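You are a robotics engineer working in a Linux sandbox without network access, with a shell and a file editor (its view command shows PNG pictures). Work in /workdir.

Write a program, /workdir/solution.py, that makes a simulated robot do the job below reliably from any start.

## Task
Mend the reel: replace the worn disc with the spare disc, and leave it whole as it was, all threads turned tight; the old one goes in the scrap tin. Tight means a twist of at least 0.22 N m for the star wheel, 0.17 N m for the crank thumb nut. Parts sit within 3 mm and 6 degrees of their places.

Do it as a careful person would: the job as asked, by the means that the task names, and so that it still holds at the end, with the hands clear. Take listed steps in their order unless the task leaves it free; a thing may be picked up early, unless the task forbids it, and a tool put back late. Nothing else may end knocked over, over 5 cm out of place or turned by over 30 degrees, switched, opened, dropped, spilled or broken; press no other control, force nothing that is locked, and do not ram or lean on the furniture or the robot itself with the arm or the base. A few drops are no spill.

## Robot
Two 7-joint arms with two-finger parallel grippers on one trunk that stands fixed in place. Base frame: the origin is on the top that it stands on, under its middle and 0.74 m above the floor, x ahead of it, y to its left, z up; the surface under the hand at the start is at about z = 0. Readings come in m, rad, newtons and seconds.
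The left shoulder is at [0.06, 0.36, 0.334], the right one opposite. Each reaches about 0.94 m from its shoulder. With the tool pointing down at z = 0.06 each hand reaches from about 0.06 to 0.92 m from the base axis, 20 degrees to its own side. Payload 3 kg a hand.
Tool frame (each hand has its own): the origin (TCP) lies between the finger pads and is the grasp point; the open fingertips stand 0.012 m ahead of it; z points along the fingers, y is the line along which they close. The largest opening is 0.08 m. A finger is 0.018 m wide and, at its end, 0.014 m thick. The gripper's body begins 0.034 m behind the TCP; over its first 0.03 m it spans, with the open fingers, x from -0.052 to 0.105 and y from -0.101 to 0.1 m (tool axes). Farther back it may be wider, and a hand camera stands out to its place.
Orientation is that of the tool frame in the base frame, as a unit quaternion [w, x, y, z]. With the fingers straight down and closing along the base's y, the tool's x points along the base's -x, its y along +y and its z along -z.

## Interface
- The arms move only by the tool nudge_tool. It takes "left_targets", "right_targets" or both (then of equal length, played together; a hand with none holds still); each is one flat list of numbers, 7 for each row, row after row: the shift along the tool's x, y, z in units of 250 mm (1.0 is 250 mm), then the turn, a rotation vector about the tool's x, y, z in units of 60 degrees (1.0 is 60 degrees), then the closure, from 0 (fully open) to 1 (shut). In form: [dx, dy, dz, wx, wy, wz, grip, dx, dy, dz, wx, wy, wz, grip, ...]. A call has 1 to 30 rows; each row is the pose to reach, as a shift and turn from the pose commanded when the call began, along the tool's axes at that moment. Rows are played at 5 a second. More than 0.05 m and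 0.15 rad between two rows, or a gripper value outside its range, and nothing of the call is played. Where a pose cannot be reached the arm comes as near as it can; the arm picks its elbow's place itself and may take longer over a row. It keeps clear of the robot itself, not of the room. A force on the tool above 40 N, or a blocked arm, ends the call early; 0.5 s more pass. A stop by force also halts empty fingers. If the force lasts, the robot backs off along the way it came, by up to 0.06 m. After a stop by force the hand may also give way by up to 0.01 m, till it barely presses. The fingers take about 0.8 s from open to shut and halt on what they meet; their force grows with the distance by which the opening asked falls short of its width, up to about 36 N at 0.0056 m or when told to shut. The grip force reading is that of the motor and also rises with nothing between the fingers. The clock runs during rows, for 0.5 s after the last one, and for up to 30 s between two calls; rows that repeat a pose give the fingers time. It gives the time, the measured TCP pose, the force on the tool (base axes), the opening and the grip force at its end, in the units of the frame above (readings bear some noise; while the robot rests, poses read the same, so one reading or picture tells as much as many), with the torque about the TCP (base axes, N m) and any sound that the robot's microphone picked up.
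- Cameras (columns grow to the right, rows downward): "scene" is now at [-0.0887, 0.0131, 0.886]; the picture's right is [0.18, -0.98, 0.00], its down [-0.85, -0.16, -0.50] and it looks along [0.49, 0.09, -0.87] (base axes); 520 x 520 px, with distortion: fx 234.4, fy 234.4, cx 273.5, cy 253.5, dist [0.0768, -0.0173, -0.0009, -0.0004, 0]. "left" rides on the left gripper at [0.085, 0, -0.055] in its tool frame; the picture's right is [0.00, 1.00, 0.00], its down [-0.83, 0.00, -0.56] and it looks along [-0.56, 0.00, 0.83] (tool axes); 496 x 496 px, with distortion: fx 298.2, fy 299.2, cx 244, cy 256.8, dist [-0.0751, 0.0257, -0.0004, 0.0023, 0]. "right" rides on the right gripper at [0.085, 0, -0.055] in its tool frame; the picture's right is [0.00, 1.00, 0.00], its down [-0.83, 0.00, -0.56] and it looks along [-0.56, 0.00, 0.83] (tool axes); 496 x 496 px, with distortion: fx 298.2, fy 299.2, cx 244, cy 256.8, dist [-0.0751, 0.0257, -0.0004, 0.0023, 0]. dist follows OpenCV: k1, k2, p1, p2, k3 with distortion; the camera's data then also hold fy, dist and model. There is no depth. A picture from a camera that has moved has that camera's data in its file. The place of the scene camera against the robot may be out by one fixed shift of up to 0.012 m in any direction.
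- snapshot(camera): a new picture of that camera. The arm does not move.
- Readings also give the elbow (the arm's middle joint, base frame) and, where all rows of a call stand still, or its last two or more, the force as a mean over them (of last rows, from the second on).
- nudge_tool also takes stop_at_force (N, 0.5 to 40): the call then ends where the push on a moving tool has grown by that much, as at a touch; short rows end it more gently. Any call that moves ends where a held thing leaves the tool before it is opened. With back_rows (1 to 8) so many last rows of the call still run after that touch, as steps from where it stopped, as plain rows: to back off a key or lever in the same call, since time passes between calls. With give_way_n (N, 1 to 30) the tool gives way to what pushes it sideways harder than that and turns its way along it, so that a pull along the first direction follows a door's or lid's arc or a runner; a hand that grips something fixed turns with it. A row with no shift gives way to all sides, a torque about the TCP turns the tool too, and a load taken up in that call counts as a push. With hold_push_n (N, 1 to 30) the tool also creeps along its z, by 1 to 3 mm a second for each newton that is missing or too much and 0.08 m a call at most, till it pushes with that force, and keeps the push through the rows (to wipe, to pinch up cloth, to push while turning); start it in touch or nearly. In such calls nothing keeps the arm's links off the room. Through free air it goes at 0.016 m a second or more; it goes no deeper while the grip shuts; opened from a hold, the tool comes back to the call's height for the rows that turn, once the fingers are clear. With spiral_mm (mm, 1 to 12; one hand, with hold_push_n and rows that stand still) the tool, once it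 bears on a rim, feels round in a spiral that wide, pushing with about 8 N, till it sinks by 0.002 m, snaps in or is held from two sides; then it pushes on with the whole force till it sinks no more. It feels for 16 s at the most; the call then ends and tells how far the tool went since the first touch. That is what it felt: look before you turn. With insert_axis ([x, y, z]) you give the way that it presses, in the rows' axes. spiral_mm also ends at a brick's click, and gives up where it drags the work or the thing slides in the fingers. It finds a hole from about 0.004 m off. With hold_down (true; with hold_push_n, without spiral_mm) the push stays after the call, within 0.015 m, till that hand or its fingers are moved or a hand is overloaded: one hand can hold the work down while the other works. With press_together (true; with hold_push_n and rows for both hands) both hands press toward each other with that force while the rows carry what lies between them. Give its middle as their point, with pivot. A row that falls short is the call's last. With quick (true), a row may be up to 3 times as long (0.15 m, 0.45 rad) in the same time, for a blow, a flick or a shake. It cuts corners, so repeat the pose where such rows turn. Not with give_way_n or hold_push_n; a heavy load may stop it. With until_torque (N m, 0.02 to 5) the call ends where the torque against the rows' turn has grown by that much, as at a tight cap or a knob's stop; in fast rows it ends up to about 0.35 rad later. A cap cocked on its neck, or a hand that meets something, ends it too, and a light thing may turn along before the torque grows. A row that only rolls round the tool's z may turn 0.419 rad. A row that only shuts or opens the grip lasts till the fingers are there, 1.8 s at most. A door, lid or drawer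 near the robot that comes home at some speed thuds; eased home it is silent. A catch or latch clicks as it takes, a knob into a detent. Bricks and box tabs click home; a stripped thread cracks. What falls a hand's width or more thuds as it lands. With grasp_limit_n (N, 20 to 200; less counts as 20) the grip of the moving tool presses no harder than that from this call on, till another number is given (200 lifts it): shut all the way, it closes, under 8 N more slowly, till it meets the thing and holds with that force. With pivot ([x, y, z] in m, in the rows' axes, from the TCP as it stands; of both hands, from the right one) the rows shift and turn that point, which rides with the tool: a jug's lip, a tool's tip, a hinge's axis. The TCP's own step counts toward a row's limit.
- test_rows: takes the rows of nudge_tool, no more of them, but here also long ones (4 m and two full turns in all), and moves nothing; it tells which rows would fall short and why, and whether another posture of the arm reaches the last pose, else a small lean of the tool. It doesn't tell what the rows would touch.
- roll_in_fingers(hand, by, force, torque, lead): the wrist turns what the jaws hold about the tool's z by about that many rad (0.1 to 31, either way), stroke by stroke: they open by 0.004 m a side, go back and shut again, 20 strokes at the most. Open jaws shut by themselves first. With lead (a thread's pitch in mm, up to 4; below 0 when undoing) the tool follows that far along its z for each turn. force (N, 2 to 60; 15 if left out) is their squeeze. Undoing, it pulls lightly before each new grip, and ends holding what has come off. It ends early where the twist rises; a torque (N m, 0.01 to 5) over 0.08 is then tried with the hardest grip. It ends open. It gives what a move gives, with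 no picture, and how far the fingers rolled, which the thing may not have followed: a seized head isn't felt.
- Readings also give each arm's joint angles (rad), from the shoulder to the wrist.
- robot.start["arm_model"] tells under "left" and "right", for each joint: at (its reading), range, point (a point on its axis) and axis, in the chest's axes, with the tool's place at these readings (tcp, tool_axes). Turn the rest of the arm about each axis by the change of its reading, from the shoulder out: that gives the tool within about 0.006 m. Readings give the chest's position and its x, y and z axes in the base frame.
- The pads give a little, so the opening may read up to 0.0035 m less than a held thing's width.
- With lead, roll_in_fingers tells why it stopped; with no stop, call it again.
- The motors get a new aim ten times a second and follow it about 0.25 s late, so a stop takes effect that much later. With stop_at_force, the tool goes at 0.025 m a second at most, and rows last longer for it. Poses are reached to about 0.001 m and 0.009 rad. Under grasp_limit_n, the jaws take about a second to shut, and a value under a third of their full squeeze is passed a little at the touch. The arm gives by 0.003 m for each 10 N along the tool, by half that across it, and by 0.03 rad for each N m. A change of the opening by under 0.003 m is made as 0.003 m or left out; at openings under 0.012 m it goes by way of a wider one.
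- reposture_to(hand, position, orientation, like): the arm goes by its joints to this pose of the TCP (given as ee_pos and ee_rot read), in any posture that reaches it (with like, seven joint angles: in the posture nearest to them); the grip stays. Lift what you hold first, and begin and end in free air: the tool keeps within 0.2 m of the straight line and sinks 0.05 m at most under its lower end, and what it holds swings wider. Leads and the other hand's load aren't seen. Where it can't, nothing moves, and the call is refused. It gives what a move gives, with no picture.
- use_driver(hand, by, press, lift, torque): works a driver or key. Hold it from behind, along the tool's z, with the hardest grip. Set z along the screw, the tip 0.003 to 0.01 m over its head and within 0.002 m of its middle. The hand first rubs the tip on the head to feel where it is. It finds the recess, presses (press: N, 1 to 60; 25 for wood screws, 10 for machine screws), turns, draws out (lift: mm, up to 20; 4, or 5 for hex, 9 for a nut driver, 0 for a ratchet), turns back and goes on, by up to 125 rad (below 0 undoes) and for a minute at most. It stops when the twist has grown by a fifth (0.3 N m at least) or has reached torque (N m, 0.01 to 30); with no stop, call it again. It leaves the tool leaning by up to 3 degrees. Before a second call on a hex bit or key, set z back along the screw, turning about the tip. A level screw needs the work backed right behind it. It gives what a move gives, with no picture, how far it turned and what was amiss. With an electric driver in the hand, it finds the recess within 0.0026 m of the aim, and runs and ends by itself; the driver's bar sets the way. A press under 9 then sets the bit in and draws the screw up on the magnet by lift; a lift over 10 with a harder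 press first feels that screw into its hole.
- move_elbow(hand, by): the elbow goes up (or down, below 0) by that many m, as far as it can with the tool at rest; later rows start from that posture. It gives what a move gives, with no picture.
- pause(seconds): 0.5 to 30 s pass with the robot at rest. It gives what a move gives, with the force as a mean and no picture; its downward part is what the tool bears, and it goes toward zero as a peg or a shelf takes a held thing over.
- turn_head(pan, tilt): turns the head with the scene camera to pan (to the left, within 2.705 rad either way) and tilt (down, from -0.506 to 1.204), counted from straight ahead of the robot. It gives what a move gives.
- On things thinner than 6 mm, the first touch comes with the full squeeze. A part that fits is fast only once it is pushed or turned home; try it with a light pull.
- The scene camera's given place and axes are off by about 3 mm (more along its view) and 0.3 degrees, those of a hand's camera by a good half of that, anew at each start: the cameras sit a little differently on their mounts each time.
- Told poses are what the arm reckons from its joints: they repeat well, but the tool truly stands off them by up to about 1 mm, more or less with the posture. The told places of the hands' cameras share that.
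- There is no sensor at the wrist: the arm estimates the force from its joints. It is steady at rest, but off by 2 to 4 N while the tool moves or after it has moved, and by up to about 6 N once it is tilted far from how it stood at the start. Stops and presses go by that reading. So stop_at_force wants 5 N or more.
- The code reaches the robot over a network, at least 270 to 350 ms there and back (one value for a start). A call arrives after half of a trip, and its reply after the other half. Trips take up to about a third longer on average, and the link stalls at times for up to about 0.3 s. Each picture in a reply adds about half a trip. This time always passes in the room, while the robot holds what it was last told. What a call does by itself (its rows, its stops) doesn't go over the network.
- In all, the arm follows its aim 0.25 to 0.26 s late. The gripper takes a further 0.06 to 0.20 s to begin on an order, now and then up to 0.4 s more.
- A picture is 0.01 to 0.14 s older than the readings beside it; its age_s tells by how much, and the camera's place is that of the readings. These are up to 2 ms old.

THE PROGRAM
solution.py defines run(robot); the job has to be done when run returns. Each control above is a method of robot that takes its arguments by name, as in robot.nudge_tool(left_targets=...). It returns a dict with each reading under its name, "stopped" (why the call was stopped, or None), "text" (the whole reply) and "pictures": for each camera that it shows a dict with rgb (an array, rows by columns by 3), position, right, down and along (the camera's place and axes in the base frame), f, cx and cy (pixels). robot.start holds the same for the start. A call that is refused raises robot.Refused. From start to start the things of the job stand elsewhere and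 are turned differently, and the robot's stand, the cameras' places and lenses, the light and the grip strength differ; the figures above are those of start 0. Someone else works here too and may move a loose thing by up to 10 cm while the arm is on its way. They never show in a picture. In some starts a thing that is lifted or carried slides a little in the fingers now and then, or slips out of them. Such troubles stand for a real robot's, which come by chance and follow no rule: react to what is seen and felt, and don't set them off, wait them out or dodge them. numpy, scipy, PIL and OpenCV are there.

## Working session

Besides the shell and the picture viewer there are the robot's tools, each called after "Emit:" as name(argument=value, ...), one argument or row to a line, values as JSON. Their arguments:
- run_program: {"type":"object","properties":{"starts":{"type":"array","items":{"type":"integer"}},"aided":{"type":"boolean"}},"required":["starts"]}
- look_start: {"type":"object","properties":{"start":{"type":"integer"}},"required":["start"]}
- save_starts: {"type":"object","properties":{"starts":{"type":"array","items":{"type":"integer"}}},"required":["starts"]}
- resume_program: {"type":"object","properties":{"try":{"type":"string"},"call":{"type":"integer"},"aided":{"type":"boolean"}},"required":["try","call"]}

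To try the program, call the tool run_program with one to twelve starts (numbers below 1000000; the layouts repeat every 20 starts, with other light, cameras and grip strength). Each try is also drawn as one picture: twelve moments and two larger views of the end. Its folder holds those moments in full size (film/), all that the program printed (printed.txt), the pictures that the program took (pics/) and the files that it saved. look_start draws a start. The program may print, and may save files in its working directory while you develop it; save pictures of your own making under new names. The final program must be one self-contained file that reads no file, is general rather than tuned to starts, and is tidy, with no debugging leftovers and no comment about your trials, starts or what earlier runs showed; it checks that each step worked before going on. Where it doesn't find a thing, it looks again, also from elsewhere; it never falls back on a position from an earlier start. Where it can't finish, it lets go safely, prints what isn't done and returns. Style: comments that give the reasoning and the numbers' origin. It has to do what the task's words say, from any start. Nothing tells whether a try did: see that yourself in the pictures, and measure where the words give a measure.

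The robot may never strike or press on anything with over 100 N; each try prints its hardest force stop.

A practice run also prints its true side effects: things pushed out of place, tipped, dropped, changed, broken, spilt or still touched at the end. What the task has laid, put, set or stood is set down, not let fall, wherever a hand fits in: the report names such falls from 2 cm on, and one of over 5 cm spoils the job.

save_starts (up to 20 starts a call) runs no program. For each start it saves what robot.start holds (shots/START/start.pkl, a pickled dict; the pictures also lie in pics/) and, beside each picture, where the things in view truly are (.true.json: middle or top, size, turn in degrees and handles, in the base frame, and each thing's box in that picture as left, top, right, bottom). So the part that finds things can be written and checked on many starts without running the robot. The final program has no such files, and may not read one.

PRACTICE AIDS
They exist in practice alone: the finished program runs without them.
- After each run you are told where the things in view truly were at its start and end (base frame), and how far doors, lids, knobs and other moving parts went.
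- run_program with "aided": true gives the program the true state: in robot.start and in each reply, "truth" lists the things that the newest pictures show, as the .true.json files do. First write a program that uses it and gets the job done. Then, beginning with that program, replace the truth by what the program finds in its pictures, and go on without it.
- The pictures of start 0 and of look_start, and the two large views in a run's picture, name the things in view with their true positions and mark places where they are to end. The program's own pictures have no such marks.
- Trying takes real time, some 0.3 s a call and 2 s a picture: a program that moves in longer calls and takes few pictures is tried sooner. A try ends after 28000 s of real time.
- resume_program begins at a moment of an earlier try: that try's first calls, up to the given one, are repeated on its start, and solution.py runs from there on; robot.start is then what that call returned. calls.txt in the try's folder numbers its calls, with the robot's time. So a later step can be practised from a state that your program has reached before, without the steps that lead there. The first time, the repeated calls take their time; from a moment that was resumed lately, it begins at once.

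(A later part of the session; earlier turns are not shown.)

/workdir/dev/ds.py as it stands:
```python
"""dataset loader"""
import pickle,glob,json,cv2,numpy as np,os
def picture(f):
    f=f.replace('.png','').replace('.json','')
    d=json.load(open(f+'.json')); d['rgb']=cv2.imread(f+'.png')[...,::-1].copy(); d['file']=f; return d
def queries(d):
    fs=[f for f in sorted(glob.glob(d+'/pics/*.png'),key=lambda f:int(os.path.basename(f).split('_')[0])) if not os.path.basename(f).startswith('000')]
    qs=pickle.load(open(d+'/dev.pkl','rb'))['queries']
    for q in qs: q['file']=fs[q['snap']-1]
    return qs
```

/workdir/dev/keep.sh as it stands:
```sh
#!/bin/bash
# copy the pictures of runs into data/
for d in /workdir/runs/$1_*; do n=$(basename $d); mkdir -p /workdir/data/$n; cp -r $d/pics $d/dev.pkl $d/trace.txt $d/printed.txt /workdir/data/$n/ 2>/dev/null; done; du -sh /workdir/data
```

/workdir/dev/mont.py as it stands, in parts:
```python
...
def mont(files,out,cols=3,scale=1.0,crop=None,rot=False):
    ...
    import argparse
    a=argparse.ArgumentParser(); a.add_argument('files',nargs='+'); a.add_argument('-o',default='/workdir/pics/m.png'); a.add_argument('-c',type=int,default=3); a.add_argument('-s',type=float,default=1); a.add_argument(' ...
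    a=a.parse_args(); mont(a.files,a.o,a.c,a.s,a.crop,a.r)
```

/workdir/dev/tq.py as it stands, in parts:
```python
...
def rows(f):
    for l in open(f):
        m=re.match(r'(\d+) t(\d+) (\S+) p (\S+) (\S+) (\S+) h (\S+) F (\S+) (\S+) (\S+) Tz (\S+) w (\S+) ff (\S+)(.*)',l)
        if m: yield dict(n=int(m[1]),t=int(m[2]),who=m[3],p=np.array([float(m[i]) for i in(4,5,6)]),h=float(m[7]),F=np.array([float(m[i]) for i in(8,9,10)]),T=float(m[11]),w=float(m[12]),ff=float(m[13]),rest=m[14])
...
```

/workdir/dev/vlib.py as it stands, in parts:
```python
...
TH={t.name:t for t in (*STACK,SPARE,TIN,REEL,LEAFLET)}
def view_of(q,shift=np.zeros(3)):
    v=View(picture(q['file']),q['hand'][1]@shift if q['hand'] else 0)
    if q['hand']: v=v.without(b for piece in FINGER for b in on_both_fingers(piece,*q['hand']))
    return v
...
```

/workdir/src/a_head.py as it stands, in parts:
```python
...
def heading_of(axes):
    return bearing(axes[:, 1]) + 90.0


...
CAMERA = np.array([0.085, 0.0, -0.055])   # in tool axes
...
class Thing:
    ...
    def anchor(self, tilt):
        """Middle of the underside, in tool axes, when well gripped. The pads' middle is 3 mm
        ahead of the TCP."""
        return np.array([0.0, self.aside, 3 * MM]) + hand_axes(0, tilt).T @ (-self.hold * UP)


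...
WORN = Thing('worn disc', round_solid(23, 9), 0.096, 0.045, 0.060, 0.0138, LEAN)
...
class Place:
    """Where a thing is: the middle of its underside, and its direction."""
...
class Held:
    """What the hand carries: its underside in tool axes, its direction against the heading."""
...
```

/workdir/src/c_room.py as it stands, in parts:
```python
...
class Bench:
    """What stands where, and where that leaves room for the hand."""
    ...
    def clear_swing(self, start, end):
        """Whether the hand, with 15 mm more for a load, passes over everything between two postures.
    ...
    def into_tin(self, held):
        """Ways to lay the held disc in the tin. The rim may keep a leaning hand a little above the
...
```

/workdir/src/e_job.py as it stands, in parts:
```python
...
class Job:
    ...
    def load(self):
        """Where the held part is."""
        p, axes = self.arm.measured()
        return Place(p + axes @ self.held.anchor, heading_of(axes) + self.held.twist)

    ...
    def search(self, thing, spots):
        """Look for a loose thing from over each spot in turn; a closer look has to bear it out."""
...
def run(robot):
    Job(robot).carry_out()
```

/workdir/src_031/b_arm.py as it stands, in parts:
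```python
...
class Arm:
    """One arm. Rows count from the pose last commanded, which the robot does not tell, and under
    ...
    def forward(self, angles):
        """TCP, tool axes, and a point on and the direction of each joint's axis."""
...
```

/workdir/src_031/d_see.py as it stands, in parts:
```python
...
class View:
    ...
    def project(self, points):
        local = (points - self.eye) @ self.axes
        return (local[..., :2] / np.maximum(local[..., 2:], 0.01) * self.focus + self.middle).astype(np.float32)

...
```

```bash
cd /workdir && dev/keep.sh 032 >/dev/null; dev/keep.sh 033; df -h . | tail -1; for s in 49 51; do echo == $s; grep -n -B6 -A12 "left the tool" data/033_start$s/trace.txt | cut -c1-210; done
```

```text
499M	/workdir/data
/dev/vda        252G  3.1G   79G   4% /
== 49
173-158 t313 remove/grip_on_reel/feel p 302.7 149.5 174.4 h 269.8 F 1.4 1.5 2.2 Tz -0.14 w 36.1 ff 0.1  
174-159 t314 remove/grip_on_reel/close_on/jaws p 302.7 149.4 174.5 h 269.8 F 1.5 1.2 2.2 Tz -0.14 w 21.6 ff 36.2  
175-160 t317 remove/lift_off/feel p 302.7 149.0 203.7 h 269.8 F 0.8 2.6 0.8 Tz -0.16 w 21.6 ff 36.0  
176-161 remove/off_in_grip/look snapshot 12
177-    find crank snap 12 score 0.35 moved [-0.1 -0.3] 0.1 err [0.6 0.2 0.2] -0.0 tilt 0
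178-162 t320 set_down/go_over/rise/move p 302.8 149.6 340.1 h 269.8 F 2.7 1.2 1.8 Tz -0.11 w 21.6 ff 35.8 q 1.05 0.04 0.08 2.00 -0.01 1.10 -0.44  
179:163 t323 remove/set_down/go_over/swing/swing p 423.0 19.0 345.0 h 214.6 F 3.0 0.8 2.2 Tz -0.06 w 0.0 ff 27.3 q 0.86 -0.08 -0.05 2.13 -0.01 1.09 0.21 stopped (right hand): the held thing left the tool; the c
180-TROUBLE a part slipped out of the fingers
181-164 t325 recover/get_clear/let_go/jaws p 421.0 22.5 344.7 h 215.2 F 2.3 1.3 1.3 Tz -0.04 w 35.9 ff 0.0  
182-165 t326 recover/recover/get_clear/feel p 421.0 22.6 344.7 h 215.2 F 2.4 1.4 1.2 Tz -0.05 w 35.9 ff 0.1  
183-166 t328 look_down/look_from/go_over/swing/swing p 412.0 -98.1 346.8 h 210.0 F 1.7 2.8 2.3 Tz 0.03 w 35.9 ff 0.1 q 0.74 0.04 -0.13 1.94 0.06 1.75 0.08  
184-167 take_stock/look_down/look_from/go_over/can_reach test_rows every row is in reach
185-168 recover/take_stock/look_down/look_from/look snapshot 13
186-    find scrap tin snap 13 score 0.53 moved [ 0. -2.] -2.5 err [-0.6  0.9  0. ] -0.3 tilt None
187-    find spare disc snap 13 score 0.54 moved [-0.4  0.4] 0.0 err [-0.4  0.2  0. ] -0.0 tilt 0
188-    find thumb nut snap 13 score 0.83 moved [-0.8 -0.8] 0.0 err [-0.5 -0.9  0. ] 0.0 tilt 0
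189-169 t331 look_down/look_from/go_over/swing/swing p 463.6 18.9 386.6 h 179.8 F 2.4 2.6 2.9 Tz 0.17 w 35.9 ff 0.1 q 0.61 0.30 0.01 1.51 0.34 1.81 0.62  
190-170 search/look_down/look_from/go_over/can_reach test_rows every row is in reach
191-171 take_stock/search/look_down/look_from/look snapshot 14
== 51
258-236 t530 remove/grip_on_reel/feel p 351.9 100.4 148.3 h 30.1 F 0.0 -0.6 -0.4 Tz -0.03 w 31.8 ff 0.0  
259-237 t532 remove/grip_on_reel/close_on/jaws p 351.9 100.3 148.0 h 30.1 F 0.0 -0.6 -0.3 Tz -0.03 w 16.0 ff 42.3  
260-238 t536 remove/lift_off/feel p 352.2 100.2 205.5 h 30.1 F -1.3 0.4 0.1 Tz -0.02 w 16.0 ff 41.9  
261-239 remove/off_in_grip/look snapshot 17
262-    find sleeve snap 17 score 0.66 moved [-1.  -0.3] 0.0 err [-0.7 -0.   0.5] 0.0 tilt 0
263-240 t538 set_down/go_over/rise/move p 352.1 100.1 340.2 h 30.1 F -1.1 -1.0 0.9 Tz 0.12 w 16.0 ff 42.0 q 0.69 -0.02 0.32 2.07 0.01 1.09 -2.67  
264:241 t541 remove/set_down/go_over/swing/swing p 508.4 -34.8 340.3 h -27.3 F -1.2 -0.6 -0.6 Tz -0.19 w 0.0 ff 32.7 q 0.48 0.01 0.14 2.03 0.01 1.10 -2.04 stopped (right hand): the held thing left the tool; the
265-TROUBLE a part slipped out of the fingers
266-242 t542 recover/get_clear/let_go/jaws p 506.4 -30.8 340.6 h -26.8 F -1.2 -0.6 -0.6 Tz -0.02 w 32.0 ff 0.1  
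267-243 t543 recover/recover/get_clear/feel p 506.4 -30.8 340.6 h -26.8 F -1.1 -0.6 -0.5 Tz -0.03 w 32.0 ff 0.1  
268-244 t547 look_down/look_from/go_over/swing/swing p 399.5 -113.0 346.9 h 209.9 F -2.7 -0.1 -1.0 Tz 0.09 w 32.0 ff 0.0 q 0.46 -0.01 0.14 2.01 0.04 1.74 0.08  
269-245 take_stock/look_down/look_from/go_over/can_reach test_rows every row is in reach
270-246 recover/take_stock/look_down/look_from/look snapshot 18
271-    find scrap tin snap 18 score 0.49 moved [-0.9  3.3] 0.0 err [-1.   1.3  0. ] 0.1 tilt None
272-    find spare disc snap 18 score 0.57 moved [ 0.4 -0.4] 0.0 err [0.2 0.3 0. ] 0.0 tilt 0
273-    find thumb nut snap 18 score 0.27 moved [-11.   -2.8] 0.0 err [-10.7  -3.1   0. ] 0.0 tilt 0
274-    find crank snap 18 score 0.42 moved [0. 0.] 0.0 err [0.6 0.6 0. ] -0.3 tilt 0
275-247 t550 look_down/look_from/go_over/swing/swing p 560.2 -145.5 346.7 h 240.0 F -2.6 -0.8 0.8 Tz 0.29 w 32.0 ff 0.1 q 0.50 0.31 0.02 1.60 -0.30 1.76 -0.50  
276-248 take_stock/look_down/look_from/go_over/can_reach test_rows every row is in reach
```

```bash
cd /workdir && awk '/STEP 6 /{f=1} f{print; n++} n>75{exit}' data/033_start54/trace.txt | cut -c1-200; for s in 65 59 42; do echo == $s; grep -n -B3 "left the tool" data/033_start$s/trace.txt | cut -c1-170; done
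```

```text
STEP 6 remove worn disc c282 t617 sp1 shaft [549.45   1.99]
283 t620 go_to_reel/go_over/rise/move p 418.5 -78.8 340.5 h -40.0 F -0.6 1.5 -0.2 Tz -0.35 w 59.7 ff 0.1 q 0.92 -0.25 0.02 2.41 -0.85 1.20 -1.10  
284 t622 grip_on_reel/go_to_reel/go_over/swing/swing p 548.6 3.9 340.0 h -45.1 F -1.4 0.2 0.9 Tz -0.07 w 59.7 ff 0.0 q 0.85 0.21 -0.00 1.86 -0.84 1.27 -1.16  
285 remove/grip_on_reel/go_to_reel/go_over/can_reach test_rows every row is in reach
286 t624 remove/grip_on_reel/jaws p 548.3 3.7 340.2 h -45.1 F -1.3 0.2 0.9 Tz -0.08 w 59.7 ff 0.1  
287 t625 remove/grip_on_reel/move p 547.6 3.5 219.8 h -45.1 F -0.3 1.2 2.4 Tz -0.1 w 59.7 ff 0.1  
288 t632 remove/grip_on_reel/feel p 547.9 3.3 112.3 h -45.1 F -0.9 1.3 1.6 Tz -0.14 w 59.7 ff 0.2  
289 t633 remove/grip_on_reel/close_on/jaws p 547.9 3.3 112.4 h -45.1 F -1.0 1.3 1.7 Tz -0.14 w 44.6 ff 41.9  
290 t639 remove/lift_off/feel p 547.7 3.4 206.1 h -45.1 F -0.3 0.7 -0.9 Tz -0.35 w 44.6 ff 42.1  
291 remove/off_in_grip/look snapshot 23
    find worn disc snap 23 score 0.55 moved [0.2 0.1] 0.0 err [-0.5 -0.  -0.3] -0.0 tilt 0
STEP 7 scrap worn disc c291 t639 sp1 shaft [549.45   1.99]
292 t641 scrap/go_over/rise/move p 548.3 3.1 339.9 h -45.0 F -1.2 1.0 1.0 Tz -0.13 w 44.6 ff 41.8 q 0.81 0.21 0.04 1.87 -0.84 1.26 -1.15  
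REFUSED reposture_to it found no way there; nothing moved
293 t647 scrap/set_down/go_over/swing/swing p 640.2 -262.4 339.4 h 100.3 F -1.9 2.3 1.2 Tz -0.26 w 44.6 ff 41.9 q -0.03 0.22 -0.03 1.84 0.78 1.38 1.06  
294 scrap/set_down/go_over/can_reach test_rows every row is in reach
295 t650 scrap/set_down/move p 640.4 -261.8 61.2 h 99.8 F -1.7 0.4 3.0 Tz -0.22 w 44.6 ff 42.3  
296 t653 scrap/set_down/lower/feel p 640.1 -262.5 16.1 h 99.9 F -2.2 0.8 3.9 Tz -0.32 w 44.6 ff 42.7 l changed by as much as was asked; the commanded pose now lies on the row's line, as far along as t
297 t654 scrap/set_down/let_go/jaws p 640.1 -262.4 16.0 h 99.9 F -2.2 1.1 3.3 Tz -0.33 w 59.7 ff 0.1  
298 t656 scrap/set_down/move p 640.4 -262.2 65.9 h 99.9 F -1.6 1.4 1.4 Tz -0.21 w 59.7 ff 0.0  
299 scrap/set_down/sight/look snapshot 24
    find worn disc snap 24 score 0.70 moved [0.2 0.3] 0.0 err [-0.1 -0.   0. ] 0.0 tilt 0
STEP 8 scrap worn disc c299 t656 sp1 shaft [549.45   1.99]
300 t662 pick_up/go_over/rise/move p 639.8 -262.1 340.7 h 99.9 F -2.8 1.0 2.1 Tz -0.3 w 59.7 ff 0.2 q -0.05 0.21 -0.01 1.85 0.78 1.38 1.06  
301 t666 scrap/pick_up/go_over/swing/swing p 640.1 -258.4 340.3 h -89.9 F -1.3 -1.7 -1.5 Tz -0.09 w 59.7 ff 0.1 q 0.28 0.21 0.05 1.79 -0.52 1.36 -1.07  
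302 scrap/pick_up/go_over/can_reach test_rows every row is in reach
303 t668 scrap/pick_up/jaws p 640.1 -258.3 340.2 h 270.0 F -1.2 -1.8 -1.6 Tz -0.14 w 59.7 ff 0.0  
304 t670 scrap/pick_up/move p 639.4 -258.6 65.7 h 270.0 F -0.1 0.1 -0.8 Tz -0.16 w 59.7 ff 0.0  
305 scrap/pick_up/sight/look snapshot 25
    find worn disc snap 25 score 0.67 moved [0.3 0.1] 0.0 err [0.2 0.1 0. ] 0.0 tilt 0
306 t672 scrap/pick_up/steer p 640.3 -258.2 52.0 h 270.0 F -0.3 0.3 -0.5 Tz -0.07 w 59.7 ff 0.1  
307 t674 scrap/pick_up/feel p 640.0 -258.2 16.6 h 270.0 F -2.4 0.7 -0.1 Tz 0.06 w 59.7 ff 0.0  
308 scrap/pick_up/sight/look snapshot 26
    find worn disc snap 26 score 0.64 moved [0. 0.] 0.0 err [0.2 0.1 0. ] 0.0 tilt 0
309 t677 scrap/pick_up/close_on/jaws p 639.9 -258.2 16.7 h 270.0 F -2.4 0.6 0.0 Tz 0.07 w 44.1 ff 41.7  
310 scrap/pick_up/off_in_grip/look snapshot 27
    find worn disc snap 27 score 0.61 moved [ 0.3 -0.2] 0.0 err [0.2 0.1 0. ] -0.0 tilt 0
311 t678 scrap/pick_up/move p 640.5 -258.7 56.7 h 270.0 F -1.0 -0.5 -1.1 Tz -0.05 w 44.1 ff 42.1  
312 t681 scrap/go_over/rise/move p 639.8 -258.8 340.2 h 270.0 F -2.1 -1.1 -0.4 Tz -0.13 w 44.1 ff 41.5 q 0.30 0.21 0.03 1.79 -0.51 1.35 -1.08  
REFUSED reposture_to it found no way there; nothing moved
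313 t684 scrap/set_down/go_over/swing/swing p 640.0 -258.6 339.5 h -79.9 F -0.9 -1.1 0.4 Tz -0.08 w 44.1 ff 41.7 q 0.29 0.16 0.04 1.87 -0.56 1.25 -1.21  
314 scrap/set_down/go_over/can_reach test_rows every row is in reach
315 t687 scrap/set_down/move p 640.0 -258.0 61.5 h -79.9 F 0.0 -1.4 -0.9 Tz -0.1 w 44.1 ff 41.9  
316 t690 scrap/set_down/lower/feel p 640.2 -258.3 16.6 h -80.0 F -1.0 -0.6 -0.8 Tz -0.07 w 44.1 ff 41.6 l changed by as much as was asked; the commanded pose now lies on the row's line, as far along a
317 t692 scrap/set_down/let_go/jaws p 640.2 -258.4 16.5 h -80.0 F -0.9 -0.8 -1.0 Tz -0.07 w 60.0 ff 0.1  
318 t693 scrap/set_down/move p 639.2 -258.6 67.1 h -80.0 F -1.2 -1.2 -2.5 Tz -0.17 w 60.0 ff 0.1  
319 scrap/set_down/sight/look snapshot 28
    find worn disc snap 28 score 0.67 moved [ 0.  -0.2] 0.0 err [-0.6  1.   0. ] 0.0 tilt 0
STEP 9 scrap worn disc c319 t693 sp1 shaft [549.45   1.99]
TROUBLE the hand cannot get at the worn disc
320 t701 recover/recover/get_clear/feel p 639.5 -258.5 126.5 h -79.9 F -0.7 -0.2 -1.6 Tz -0.21 w 60.0 ff 0.0  
321 t703 look_from/go_over/rise/move p 638.9 -258.3 340.0 h -79.9 F -0.3 -0.6 -0.4 Tz -0.12 w 60.0 ff 0.1 q 0.30 0.16 0.03 1.88 -0.55 1.25 -1.21  
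322 t706 look_down/look_from/go_over/swing/swing p 840.7 -131.1 346.7 h -0.0 F -1.8 2.3 1.0 Tz -0.18 w 60.0 ff 0.0 q 0.29 0.59 0.01 1.39 -0.30 0.62 -2.64  
323 take_stock/look_down/look_from/go_over/can_reach test_rows every row is in reach
324 recover/take_stock/look_down/look_from/look snapshot 29
    find scrap tin snap 29 score 0.58 moved [ 0.9 -0.3] 0.0 err [ 2.1 -0.2  0. ] 0.5 tilt None
    find spare disc snap 29 score 0.41 moved [ 5.4 -5.6] 0.0 err [ 5.4 -4.9  0. ] -0.0 tilt 0
325 t712 look_down/look_from/go_over/swing/swing p 539.2 -99.8 347.0 h 180.0 F -0.5 -2.3 -2.1 Tz -0.28 w 60.0 ff 0.1 q 0.41 0.34 -0.01 1.54 0.23 1.80 0.39  
326 take_stock/look_down/look_from/go_over/can_reach test_rows every row is in reach
327 recover/take_stock/look_down/look_from/look snapshot 30
    find thumb nut snap 30 score 0.68 moved [-0.9 -0.4] 0.0 err [-1.3 -0.6  0. ] 0.0 tilt 0
    find crank snap 30 score 0.53 moved [-0.5 -0.5] 0.0 err [-1.2 -0.2  0. ] -0.2 tilt 0
    find star wheel snap 30 score 0.53 moved [-0.9 -0.6] 0.0 err [-1.2 -0.8  0. ] -0.1 tilt 0
    find sleeve snap 30 score 0.30 moved [-0.7 -0.9] 0.0 err [-1.5 -0.3  0. ] 0.0 tilt 0
    find cover snap 30 score 0.60 moved [-1.1 -1. ] 0.0 err [-1.5 -1.   0. ] 0.0 tilt 0
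    find pressure plate snap 30 score 0.60 moved [-0.4 -0.8] 0.0 err [-0.6 -0.   0. ] 0.0 tilt 0
    find worn disc snap 30 score 0.03 moved [-0.9 16.9] 0.0 err [-1.5 17.9  0. ] 0.0 tilt 0
328 t716 look_down/look_from/go_over/swing/swing p 640.7 -220.4 347.0 h -89.9 F -2.0 -0.5 -0.5 Tz -0.12 w 60.0 ff 0.0 q 0.36 0.27 0.05 1.70 -0.56 1.46 -1.02  
329 take_stock/look_down/look_from/go_over/can_reach test_rows every row is in reach
330 recover/take_stock/look_down/look_from/look snapshot 31
    find worn disc snap 31 score 0.63 moved [ 1.3 -0.4] 0.0 err [0.7 0.6 0. ] 0.0 tilt 0
STEP 10 scrap worn disc c330 t716 sp1 shaft [549.45   1.99]
TROUBLE the hand cannot get at the worn disc
331 t722 recover/recover/get_clear/feel p 640.6 -220.5 346.7 h 269.9 F -2.0 -0.3 -0.4 Tz -0.11 w 60.0 ff 0.1  
332 t726 look_down/look_from/go_over/swing/swing p 841.3 -131.0 347.0 h 0.1 F -1.0 2.5 1.5 Tz -0.19 w 60.0 ff 0.1 q 0.28 0.59 0.03 1.38 -0.31 0.62 -2.64  
333 take_stock/look_down/look_from/go_over/can_reach test_rows every row is in reach
== 65
542-472 fit/get/pick_up/off_in_grip/look snapshot 55
543-    find crank snap 55 score 0.42 moved [-0.3 -0.1] 0.0 err [ 0.  -0.6  0. ] -0.2 tilt 0
544-473 t1115 fit/get/pick_up/move p 540.8 -300.7 53.4 h -60.2 F -3.3 1.4 -1.3 Tz 0.02 w 21.6 ff 34.0  
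545:474 t1118 go_to_reel/go_over/rise/move p 540.4 -300.7 340.3 h -60.2 F -0.5 -0.3 -0.2 Tz -0.14 w 0.0 ff 26.3 q 0.09 -0.20 0.03 2.27 0.01 1.07 -1.98 stopped in row 9 (r
== 59
581-500 t1158 get/pick_up/close_on/jaws p 471.6 -199.2 13.6 h -58.7 F 0.3 -0.8 0.1 Tz 0.27 w 21.6 ff 35.8  
582-501 fit/get/pick_up/off_in_grip/look snapshot 61
583-    find crank snap 61 score 0.46 moved [-0.3  0.6] -0.2 err [-0.3 -0.4  0. ] 0.2 tilt 0
584:502 t1161 fit/get/pick_up/move p 471.2 -198.8 53.8 h -58.7 F 0.0 -1.3 -1.6 Tz -0.09 w 0.0 ff 24.7 stopped in row 2 (right hand): the held thing left the tool; the com
== 42
178-162 t326 set_down/go_over/rise/move p 549.7 1.9 339.8 h -0.2 F 0.8 0.8 -0.5 Tz 0.09 w 21.3 ff 35.8 q 0.59 0.18 0.05 1.82 -0.01 1.15 -2.50  
179-163 t333 remove/set_down/go_over/swing/swing p 699.6 -220.4 339.9 h 240.0 F 0.6 1.0 -0.8 Tz -0.16 w 21.3 ff 35.7 q 0.23 0.32 -0.02 1.61 0.00 1.20 -0.83  
180-164 remove/set_down/go_over/can_reach test_rows every row is in reach
181:165 t335 remove/set_down/move p 700.3 -220.4 130.6 h 240.1 F 0.2 0.6 0.6 Tz -0.04 w 0.0 ff 28.2 stopped in row 7 (right hand): the held thing left the tool; the comma
```

```bash
cd /workdir/dev && cat > d54.py <<'E'
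from vlib import *
from itertools import islice
np.set_printoptions(suppress=True,precision=2,linewidth=200)
class R: pass
def bench(run,step):
    st=pickle.load(open(f'/workdir/data/{run}/dev.pkl','rb'))['states'][step]
    r=R(); r.start=pickle.load(open(f'/workdir/shots/{int(run.split("start")[1])%20}/start.pkl','rb')); r.start['arm_model']=st['arm_model']
    arm=Arm(r,'right'); b=Bench(arm); b.crank_yaw=st['crank']
    b.places.update({TH[n]:Place(np.array(a),y) for n,(a,y) in st['places'].items()}); return b
def path(arm,s,e):
    P=np.array([arm.forward(a)[0] for a in np.linspace(s,e,25)]); d=P[-1]-P[0]; u=d/np.linalg.norm(d); Q=P-P[0]; t=np.clip(Q@u,0,np.linalg.norm(d))
    return 'sag %.0f dev %.0f'%((min(P[0,2],P[-1,2])-P[:,2].min())*1e3,np.linalg.norm(Q-t[:,None]*u,axis=1).max()*1e3)
if __name__=='__main__':
    b=bench('033_start54',8); del b.places[WORN]
    for tilt,now in ((45,[0.81,0.21,0.04,1.87,-0.84,1.26,-1.15]),(30,[0.30,0.21,0.03,1.79,-0.51,1.35,-1.08]),(15,None),(0,None),(-12,None)):
        ways=list(islice(b.into_tin(Held(WORN,WORN.anchor(tilt),0,tilt)),10)); print('tilt',tilt,len(ways))
        for w in ways: print('   ',w.above,round(heading_of(w.axes)),w.angles,round(w.ease,2),now and (path(b.arm,np.array(now),w.angles),b.clear_swing(np.array(now),w.angles)))
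E
python d54.py
cat > d55.py <<'E'
from d54 import *
from tq import rows
import re
for f in sorted(glob.glob('/workdir/data/033*/trace.txt')):
    arm=bench(f.split('/')[3],0).arm; q=None; out=[]
    for r in rows(f):
        m=re.search(r' q ((?:\S+ ){7})',r['rest'])
        if m:
            n=np.array(m[1].split(),float)
            if q is not None and 'swing' in r['who'] and last==r['n']-1: out.append((path(arm,q,n),np.abs(n-q).max().round(1),r['t']-t))
            q=n; last=r['n']; t=r['t']
    print(f.split('/')[3],sorted(out,key=lambda o:-int(o[0].split()[1]))[:5])
E
python d55.py
```

```text
tilt 45 1
    [ 0.88 -0.13  0.34] 67 [ 0.2   0.86 -0.06  0.94  0.83  1.02  1.81] 0.26 ('sag 38 dev 53', True)
tilt 30 1
    [ 0.88 -0.13  0.22] 67 [ 0.26  1.05 -0.12  0.82  0.63  1.03  1.93] 0.03 ('sag 0 dev 9', True)
tilt 15 0
tilt 0 0
tilt -12 0
033_start42 [('sag 47 dev 50', np.float64(2.4), 4), ('sag 47 dev 54', np.float64(2.2), 4), ('sag 47 dev 50', np.float64(2.4), 5), ('sag 47 dev 50', np.float64(2.4), 5), ('sag 46 dev 50', np.float64(2.4), 5)]
033_start43 [('sag 85 dev 97', np.float64(3.4), 6), ('sag 22 dev 56', np.float64(1.5), 3), ('sag 21 dev 55', np.float64(1.5), 4), ('sag 21 dev 58', np.float64(1.5), 4), ('sag 20 dev 55', np.float64(1.5), 4)]
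033_start44 [('sag 47 dev 50', np.float64(2.2), 4), ('sag 46 dev 50', np.float64(2.2), 5), ('sag 45 dev 50', np.float64(2.1), 4), ('sag 44 dev 50', np.float64(2.2), 4), ('sag 34 dev 43', np.float64(2.1), 4)]
033_start46 [('sag 48 dev 52', np.float64(2.2), 4), ('sag 48 dev 61', np.float64(2.3), 4), ('sag 47 dev 52', np.float64(2.2), 4), ('sag 46 dev 52', np.float64(2.2), 5), ('sag 46 dev 52', np.float64(2.2), 4)]
033_start47 [('sag 38 dev 43', np.float64(1.8), 3), ('sag 38 dev 43', np.float64(1.8), 4), ('sag 38 dev 43', np.float64(1.8), 4), ('sag 37 dev 43', np.float64(1.8), 3), ('sag 15 dev 36', np.float64(2.8), 4)]
033_start49 [('sag 15 dev 20', np.float64(3.4), 6), ('sag 10 dev 30', np.float64(2.2), 4), ('sag 9 dev 28', np.float64(2.4), 4), ('sag 8 dev 13', np.float64(0.5), 1), ('sag 8 dev 31', np.float64(2.2), 4)]
033_start51 [('sag 14 dev 39', np.float64(2.8), 5), ('sag 6 dev 64', np.float64(3.6), 8), ('sag 0 dev 16', np.float64(1.2), 2), ('sag 0 dev 7', np.float64(0.6), 2), ('sag 0 dev 35', np.float64(1.5), 3)]
033_start54 [('sag 47 dev 53', np.float64(2.2), 6), ('sag 33 dev 43', np.float64(2.1), 4), ('sag 21 dev 39', np.float64(1.3), 3), ('sag 20 dev 39', np.float64(1.3), 3), ('sag 8 dev 11', np.float64(2.3), 4)]
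033_start58 [('sag 14 dev 51', np.float64(1.2), 5), ('sag 10 dev 14', np.float64(0.9), 3), ('sag 9 dev 13', np.float64(1.1), 2), ('sag 8 dev 10', np.float64(0.8), 2), ('sag 8 dev 45', np.float64(0.9), 2)]
033_start59 [('sag 68 dev 79', np.float64(2.2), 6), ('sag 39 dev 49', np.float64(1.9), 5), ('sag 39 dev 49', np.float64(1.9), 4), ('sag 38 dev 49', np.float64(1.9), 3), ('sag 37 dev 49', np.float64(1.9), 4)]
033_start61 [('sag 46 dev 50', np.float64(2.2), 7), ('sag 36 dev 38', np.float64(2.3), 5), ('sag 36 dev 38', np.float64(2.3), 4), ('sag 32 dev 38', np.float64(2.4), 5), ('sag 30 dev 37', np.float64(2.4), 4)]
033_start65 [('sag 30 dev 39', np.float64(1.6), 4), ('sag 18 dev 34', np.float64(1.5), 3), ('sag 16 dev 38', np.float64(2.8), 5), ('sag 16 dev 36', np.float64(1.5), 3), ('sag 11 dev 69', np.float64(1.3), 5)]
```

```bash
cd /workdir/dev && cat > v14.py <<'E'
from vlib import *
ims=[]
for d,th,n in(('033_start51','sleeve',8),('033_start49','crank',4),('031_start41','crank',4)):
    seen=set(); k=0; Q=[q for q in queries('/workdir/data/'+d) if q['thing']==th and q['true'] and q['true'][0][2]<0.001 and q['true'][0][2]!=0]
    Q.sort(key=lambda q:np.linalg.norm(q['hand'][0]+q['hand'][1]@CAMERA-q['true'][0]))
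    for q in Q:
        key=tuple((q['hand'][0]*50).round())
        if key in seen: continue
        seen.add(key); v=view_of(q,q['shift']); c=v.project(q['true'][0]+[0,0,0.01]); r=40 if th=='sleeve' else 70
        if not(0<c[0]<496 and 0<c[1]<496): continue
        M=np.array([[150/r,0,150-150/r*c[0]],[0,150/r,150-150/r*c[1]]]); im=cv2.warpAffine(v.rgb[...,::-1].copy(),M,(300,300),flags=cv2.INTER_CUBIC)
        cv2.putText(im,f"{d[-2:]} s{q['snap']} d{np.linalg.norm(v.eye-q['true'][0]):.2f}",(2,12),0,0.45,(0,255,255),1); ims.append(im); k+=1
        if k==n: break
    print(d,[t for n_,t in Q[0]['truth'].items() if th in n_])
mont(ims,'/workdir/pics/m.png',4,1.0)
E
python v14.py
```

```text
033_start51 [{'name': 'spacer sleeve', 'centre': [0.532, -0.159, 0.008], 'size': [0.018, 0.018, 0.016], 'yaw': -76.0, 'tilt': 90, 'foot_top_z': [-0.003, 0.02]}]
033_start49 [{'name': 'reel crank', 'centre': [0.436, -0.049, 0.011], 'size': [0.106, 0.022, 0.038], 'yaw': 127.0, 'tilt': 94, 'foot_top_z': [-0.002, 0.023]}, {'name': 'crank thumb nut', 'centre': [0.56, -0.1, 0.008], 'size': [0.025, 0.025, 0.016], 'yaw': 63.0, 'tilt': 0, 'foot_top_z': [0.0, 0.016]}]
031_start41 [{'name': 'reel crank', 'centre': [0.284, -0.076, 0.011], 'size': [0.106, 0.022, 0.038], 'yaw': -126.0, 'tilt': 94, 'foot_top_z': [-0.002, 0.023]}, {'name': 'crank thumb nut', 'centre': [0.603, -0.098, 0.008], 'size': [0.025, 0.025, 0.016], 'yaw': 131.0, 'tilt': 0, 'foot_top_z': [0.0, 0.016]}]
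```

```bash
cd /workdir; ls; wc -l src/*; cat src/a_head.py src/b_arm.py
```

```text
data
dev
pics
runs
shots
solution.py
src
src_031
start0
tab.py
  158 src/a_head.py
  166 src/b_arm.py
  211 src/c_room.py
  281 src/d_see.py
  635 src/e_job.py
 1451 total
"""Mend the trolling reel: swap the worn drag disc for the spare and build the reel up again.

The stack on the shaft is, from the top: thumb nut, crank, star wheel, sleeve, cover, pressure
plate, worn disc. The right hand takes these off one by one and stands them on the bench, lays the
worn disc in the tin, and puts the spare disc and the others back in reverse order.

Lengths are in m and angles in degrees, except in the outline models, which are drawn in mm.
"""
from collections import Counter
from copy import copy
from dataclasses import dataclass
from itertools import islice
from operator import itemgetter

import cv2
import numpy as np
from scipy.spatial.transform import Rotation

MM = 0.001
UP = np.array([0.0, 0.0, 1.0])


class Trouble(Exception):
    """A step did not work; the text says which."""


class Lost(Trouble):
    """The part in the hand has left the fingers, or is stuck where they must leave it."""


def spin(angle):
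    """Rotation about the vertical, counter-clockwise from above."""
    return Rotation.from_euler('z', angle, degrees=True).as_matrix()


def wrap(angle, period=360.0):
    return (angle + period / 2) % period - period / 2


def bearing(v):
    return float(np.degrees(np.arctan2(v[1], v[0])))


def hand_axes(heading, tilt=0.0):
    """Tool axes with the camera on the side `heading`, the fingers leaning `tilt` that way."""
    lean = Rotation.from_euler('y', tilt, degrees=True).as_matrix()
    return spin(heading) @ np.diag([1.0, -1.0, -1.0]) @ lean


def heading_of(axes):
    return bearing(axes[:, 1]) + 90.0


def circle(x, y, radius, count=24):
    a = np.arange(count) * 2 * np.pi / count
    return np.c_[x + radius * np.cos(a), y + radius * np.sin(a)]


def box(x0, x1, y0, y1):
    return np.array([[x0, y0], [x1, y0], [x1, y1], [x0, y1]], float)


# ---------------------------------------------------------------------------------------------
# The things. Sizes and heights are measured on the reel; its frame has the origin on the bench
# under the shaft, x toward the crank's knob and y toward the black foot.

STUD_TOP = 0.176    # tip of the shaft
HOVER = 0.34        # travel height: the leaflet's 0.265, the load, and 0.05 that a swing may sink
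TIN_FLOOR = 0.004
TIN_OPENING = 0.054
CAMERA = np.array([0.085, 0.0, -0.055])   # in tool axes
CAMERA_TILT = 34.0  # the lean at which it looks straight down
ANY_HEADING = range(0, 360, 30)
# The palm would meet the tip of the shaft before upright fingers reach the lowest four parts.
# Leaning this much it passes the shaft by 20 mm and still clears the bench.
LEAN = 45.0
OTHER_LEANS = (0, 15, 30, -12)      # for tight places on the bench


@dataclass(frozen=True, eq=False)
class Thing:
    name: str
    solids: list            # (footprint in mm, top in mm), for keeping clear of it
    seat: float = 0.0       # height of its underside on the reel
    width: float = 0.0      # what the jaws read on it
    opening: float = 0.0    # jaws while passing it
    hold: float = 0.0       # height of the pads' middle over its underside
    tilt: float = 0.0       # lean of the hand that fits it
    aside: float = 0.0      # its axis lies this far along the jaws' line from their middle
    period: float = 0.0     # it looks the same after this turn; 0 for round things
    twist: float = 0.0      # its direction less the hand's heading when gripped

    def anchor(self, tilt):
        """Middle of the underside, in tool axes, when well gripped. The pads' middle is 3 mm
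        ahead of the TCP."""
        return np.array([0.0, self.aside, 3 * MM]) + hand_axes(0, tilt).T @ (-self.hold * UP)


def round_solid(radius, top):
    return [(circle(0, 0, radius), top)]


# Upright pads reach 9 mm below their middle and leaning ones 12.8 mm, so each `hold` leaves 1 to
# 3 mm to whatever the part rests on.
NUT = Thing('thumb nut', round_solid(13, 16), 0.169, 0.024, 0.033, 0.012)
CRANK = Thing('crank', [(box(-41, 66, -11, 11), 23), (circle(55, 0, 11), 38)],
              0.161, 0.022, 0.036, 0.0105, period=360)
# One pad takes an arm's tip (28 mm out) and the other sits in the notch opposite (18 mm out).
# That grip locks by its shape, whereas a grip on two tips slides off under torque.
STAR = Thing('star wheel', round_solid(29, 11), 0.149, 0.045, 0.076, 0.0105,
             aside=-4.4 * MM, period=72, twist=-90)
SLEEVE = Thing('sleeve', round_solid(9, 16), 0.133, 0.017, 0.032, 0.012)
COVER = Thing('cover', round_solid(28, 36), 0.097, 0.055, 0.070, 0.015, LEAN)
PLATE = Thing('pressure plate', round_solid(23, 16), 0.105, 0.045, 0.060, 0.0138, LEAN)
WORN = Thing('worn disc', round_solid(23, 9), 0.096, 0.045, 0.060, 0.0138, LEAN)
SPARE = Thing('spare disc', round_solid(23, 9), 0.096, 0.045, 0.060, 0.0138, LEAN)
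STACK = (NUT, CRANK, STAR, SLEEVE, COVER, PLATE, WORN)
REBUILD = (SPARE, PLATE, COVER, SLEEVE, STAR, CRANK, NUT)


@dataclass(frozen=True)
class Thread:
    start: float    # height of the part's underside where the thread takes it
    length: float   # turn from there to the seat; both threads are right-handed
    sweep: float    # turn of one stroke
    tight: float    # twist that the task asks for, N m


# Round the nut the fingers have 36 degrees either way between the crank's knob and counterweight.
# The star's stroke is three of its five arms, so that every grip is the same.
THREADS = {NUT: Thread(0.174, 1915, 72, 0.17), STAR: Thread(0.157, 2170, 216, 0.22)}

REEL = Thing('reel', [(box(-75, 75, -45, 117), 14), (circle(0, 18, 54), 89),
                      (box(-45, 45, 60, 100), 92), (circle(0, 0, 26), 96), (circle(0, 0, 6), 176)],
             period=360)
TIN = Thing('scrap tin', [(box(x0, x1, y0, y1), 28) for x0, x1, y0, y1 in (
    (-55, 55, -45, -42), (-55, 55, 42, 45), (-55, -52, -45, 45), (52, 55, -45, 45))], period=180)
# The leaflet is an A3 sheet that leans back on a prop: 193 mm deep, its top edge 265 mm high.
LEAFLET = Thing('leaflet', [(box(-212, 212, y, 98), min(268, 2 * (y + 108))) for y in range(-98, 36, 7)],
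                period=360)


@dataclass
class Place:
    """Where a thing is: the middle of its underside, and its direction."""
    at: np.ndarray
    yaw: float = 0.0


@dataclass
class Held:
    """What the hand carries: its underside in tool axes, its direction against the heading."""
    part: Thing
    anchor: np.ndarray
    twist: float
    tilt: float


# ---------------------------------------------------------------------------------------------
# Moving the arm

class Arm:
    """One arm. Rows count from the pose last commanded, which the robot does not tell, and under
    load that is not the measured one; so it is kept here, as `p` and `axes`."""

    def __init__(self, robot, side):
        self.robot, self.side, self.reply = robot, side, robot.start
        self.p, self.axes = self.measured()
        self.grip = 0.0
        model = robot.start['arm_model'][side]
        chest = np.array(robot.start['chest position'])
        self.rest = np.array(model['at'])
        self.limits = np.array(model['range'])
        self.joints = np.array(model['point']) + chest
        self.hinges = np.array(model['axis']) / np.linalg.norm(model['axis'], axis=1)[:, None]
        self.rest_tcp = np.array(model['tcp']) + chest
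        self.rest_axes = Rotation.from_matrix(np.array(model['tool_axes']).T).as_matrix()

    def read(self, name):
        return self.reply[f'{self.side}_{name}']

    def measured(self):
        w, x, y, z = self.read('ee_rot')
        return np.array(self.read('ee_pos')), Rotation.from_quat([x, y, z, w]).as_matrix()

    def catch_up(self):
        """After a stop, the robot goes on from the measured pose."""
        self.p, self.axes = self.measured()
        if 'left the tool' in (self.reply['stopped'] or ''):
            raise Lost('a part slipped out of the fingers')

    def forward(self, angles):
        """TCP, tool axes, and a point on and the direction of each joint's axis."""
        turn, shift, points, hinges = np.eye(3), np.zeros(3), [], []
        for joint, hinge, angle in zip(self.joints, self.hinges, angles - self.rest):
            points.append(turn @ joint + shift)
            hinges.append(turn @ hinge)
            step = cv2.Rodrigues(hinges[-1] * angle)[0]
            turn, shift = step @ turn, step @ (shift - points[-1]) + points[-1]
        return turn @ self.rest_tcp + shift, turn @ self.rest_axes, np.array(points), np.array(hinges)

    def easy_heading(self, p):
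        """The heading at which the last joint is in the middle of its range."""
        return bearing(p - self.joints[0]) + 225.0

    def posture(self, p, axes, angles=None):
        """Elbow-up joint angles for a pose, 0.15 rad inside their limits; None if there are none."""
        low, high = self.limits[:, 0] + 0.15, self.limits[:, 1] - 0.15
        if angles is None:
            roll = self.limits[6].mean() - np.radians(wrap(heading_of(axes) - self.easy_heading(p)))
            angles = np.array([np.radians(bearing(p - self.joints[0])), 0.1, 0, 2.1, 0, 1.0, roll])
        for step in range(40):
            tcp, now, points, hinges = self.forward(angles)
            miss = np.r_[p - tcp, 0.3 * cv2.Rodrigues(axes @ now.T)[0].ravel()]
            jacobian = np.r_[np.cross(hinges, tcp - points).T, 0.3 * hinges.T]
            inverse = jacobian.T @ np.linalg.inv(jacobian @ jacobian.T + 1e-4 * np.eye(6))
            change = inverse @ miss
            if step < 28:
                # The spare freedom keeps the elbow over the arm and the joints off their limits.
                wish = 0.5 * (np.maximum(0, low + 0.3 - angles) - np.maximum(0, angles - high + 0.3))
                wish[2] -= 0.3 * angles[2]
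                change += wish - inverse @ jacobian @ wish
            angles = np.clip(angles + change * min(1, 0.4 / (np.abs(change).max() + 1e-9)), low, high)
        # Nothing is known of the room beside the robot, so the arm stays within its stand's width.
        inside = points[:, 1].min() > self.joints[0, 1] - 0.09
        return angles if inside and np.linalg.norm(miss) < 0.5 * MM else None

    def rows(self, poses):
        return [float(v) for p, axes, grip in poses for v in np.r_[
            self.axes.T @ (p - self.p) / 0.25,
            Rotation.from_matrix(self.axes.T @ axes).as_rotvec() / (np.pi / 3), grip]]

    def play(self, poses, **options):
        """Go through (TCP, axes, grip) poses; False if one of the options ended that early."""
        for first in range(0, len(poses), 30):
            batch = poses[first:first + 30]
            self.reply = self.robot.nudge_tool(**{f'{self.side}_targets': self.rows(batch)}, **options)
            goal, axes, self.grip = batch[-1]
            stop = self.reply['stopped']
            if not stop:
                self.p, self.axes = goal, axes
                if np.linalg.norm(self.measured()[0] - goal) > 0.008:
                    self.catch_up()
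                    raise Trouble('the arm fell short of a pose')
                continue
            if "row's line" in stop:
                way = (goal - self.p) / (np.linalg.norm(goal - self.p) + 1e-9)
                self.p = self.p + way * (way @ (self.measured()[0] - self.p))
            else:
                self.catch_up()
            if not options or 'limit' in stop or 'blocked' in stop:
                raise Trouble(f'the arm was {stop}')
            return False
        return True

    def line(self, p, step):
        count = max(1, int(np.ceil(np.linalg.norm(p - self.p) / step)))
        return [(self.p + (p - self.p) * i / count, self.axes, self.grip) for i in range(1, count + 1)]

    def move(self, p):
        """Straight through free air. The arm lags by a row, so the last one is given twice."""
        poses = self.line(p, 0.04)
        self.play(poses + poses[-1:])

    def steer(self, p, axes):
        """A short move with a turn about the vertical."""
        turn = wrap(heading_of(axes) - heading_of(self.axes))
        count = int(max(abs(turn) / 8, np.linalg.norm(p - self.p) / 0.04)) + 1
        poses = [(self.p + (p - self.p) * i / count, spin(turn * i / count) @ self.axes, self.grip)
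                 for i in range(1, count + 1)]
        self.play(poses + poses[-1:])

    def feel(self, z, force=5.0):
        """Straight up or down to height z; False if something was met on the way."""
        return self.play(self.line(np.r_[self.p[:2], z], 4 * MM), stop_at_force=force)

    def spiral(self, way):
        """Feel round on a ledge, pushing lightly up or down, till the held part gets past it."""
        self.reply = self.robot.nudge_tool(
            **{f'{self.side}_targets': self.rows([(self.p, self.axes, self.grip)] * 2)},
            hold_push_n=6, spiral_mm=3, insert_axis=(self.axes.T @ way).tolist())
        self.catch_up()

    def rise(self, z):
        if self.p[2] < z - MM:
            self.move(np.r_[self.p[:2], z])

    def jaws(self, opening):
        self.play([(self.p, self.axes, 1 - opening / 0.08)])
        return self.read('opening')

    def swing(self, p, axes, angles):
        """To a pose by the joints. This also ends any drift of the elbow and of the kept pose."""
        x, y, z, w = Rotation.from_matrix(axes).as_quat().tolist()
        try:
            self.reply = self.robot.reposture_to(
                hand=self.side, position=p.tolist(), orientation=[w, x, y, z], like=angles.tolist())
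        except self.robot.Refused:
            return False
        if self.reply['stopped'] or np.linalg.norm(self.measured()[0] - p) > 0.005:
            self.catch_up()
            return False
        self.p, self.axes = p, axes
        return True

    def can_reach(self, p):
        """Whether the way straight to p is clear of the robot's own body and limits."""
        rows = self.rows(self.line(p, 0.04))
        return 'every row is in reach' in self.robot.test_rows(**{f'{self.side}_targets': rows})['text']

    def roll(self, angle):
        """Round the tool's own upright axis, where rows may be 24 degrees."""
        count = int(np.ceil(abs(angle) / 23))
        return [(self.p, spin(angle * i / count) @ self.axes, self.grip) for i in range(1, count + 1)]

    def orbit(self, centre, angle, climb):
        """Round an upright thread through `centre`; rows that also shift may turn 8.6 degrees."""
        poses = []
        for a in np.linspace(0, angle, int(np.ceil(abs(angle) / 8)) + 1)[1:]:
            p = centre + spin(a) @ (self.p - centre) + UP * climb * a / angle
            poses.append((p, spin(a) @ self.axes, self.grip))
        return poses
```

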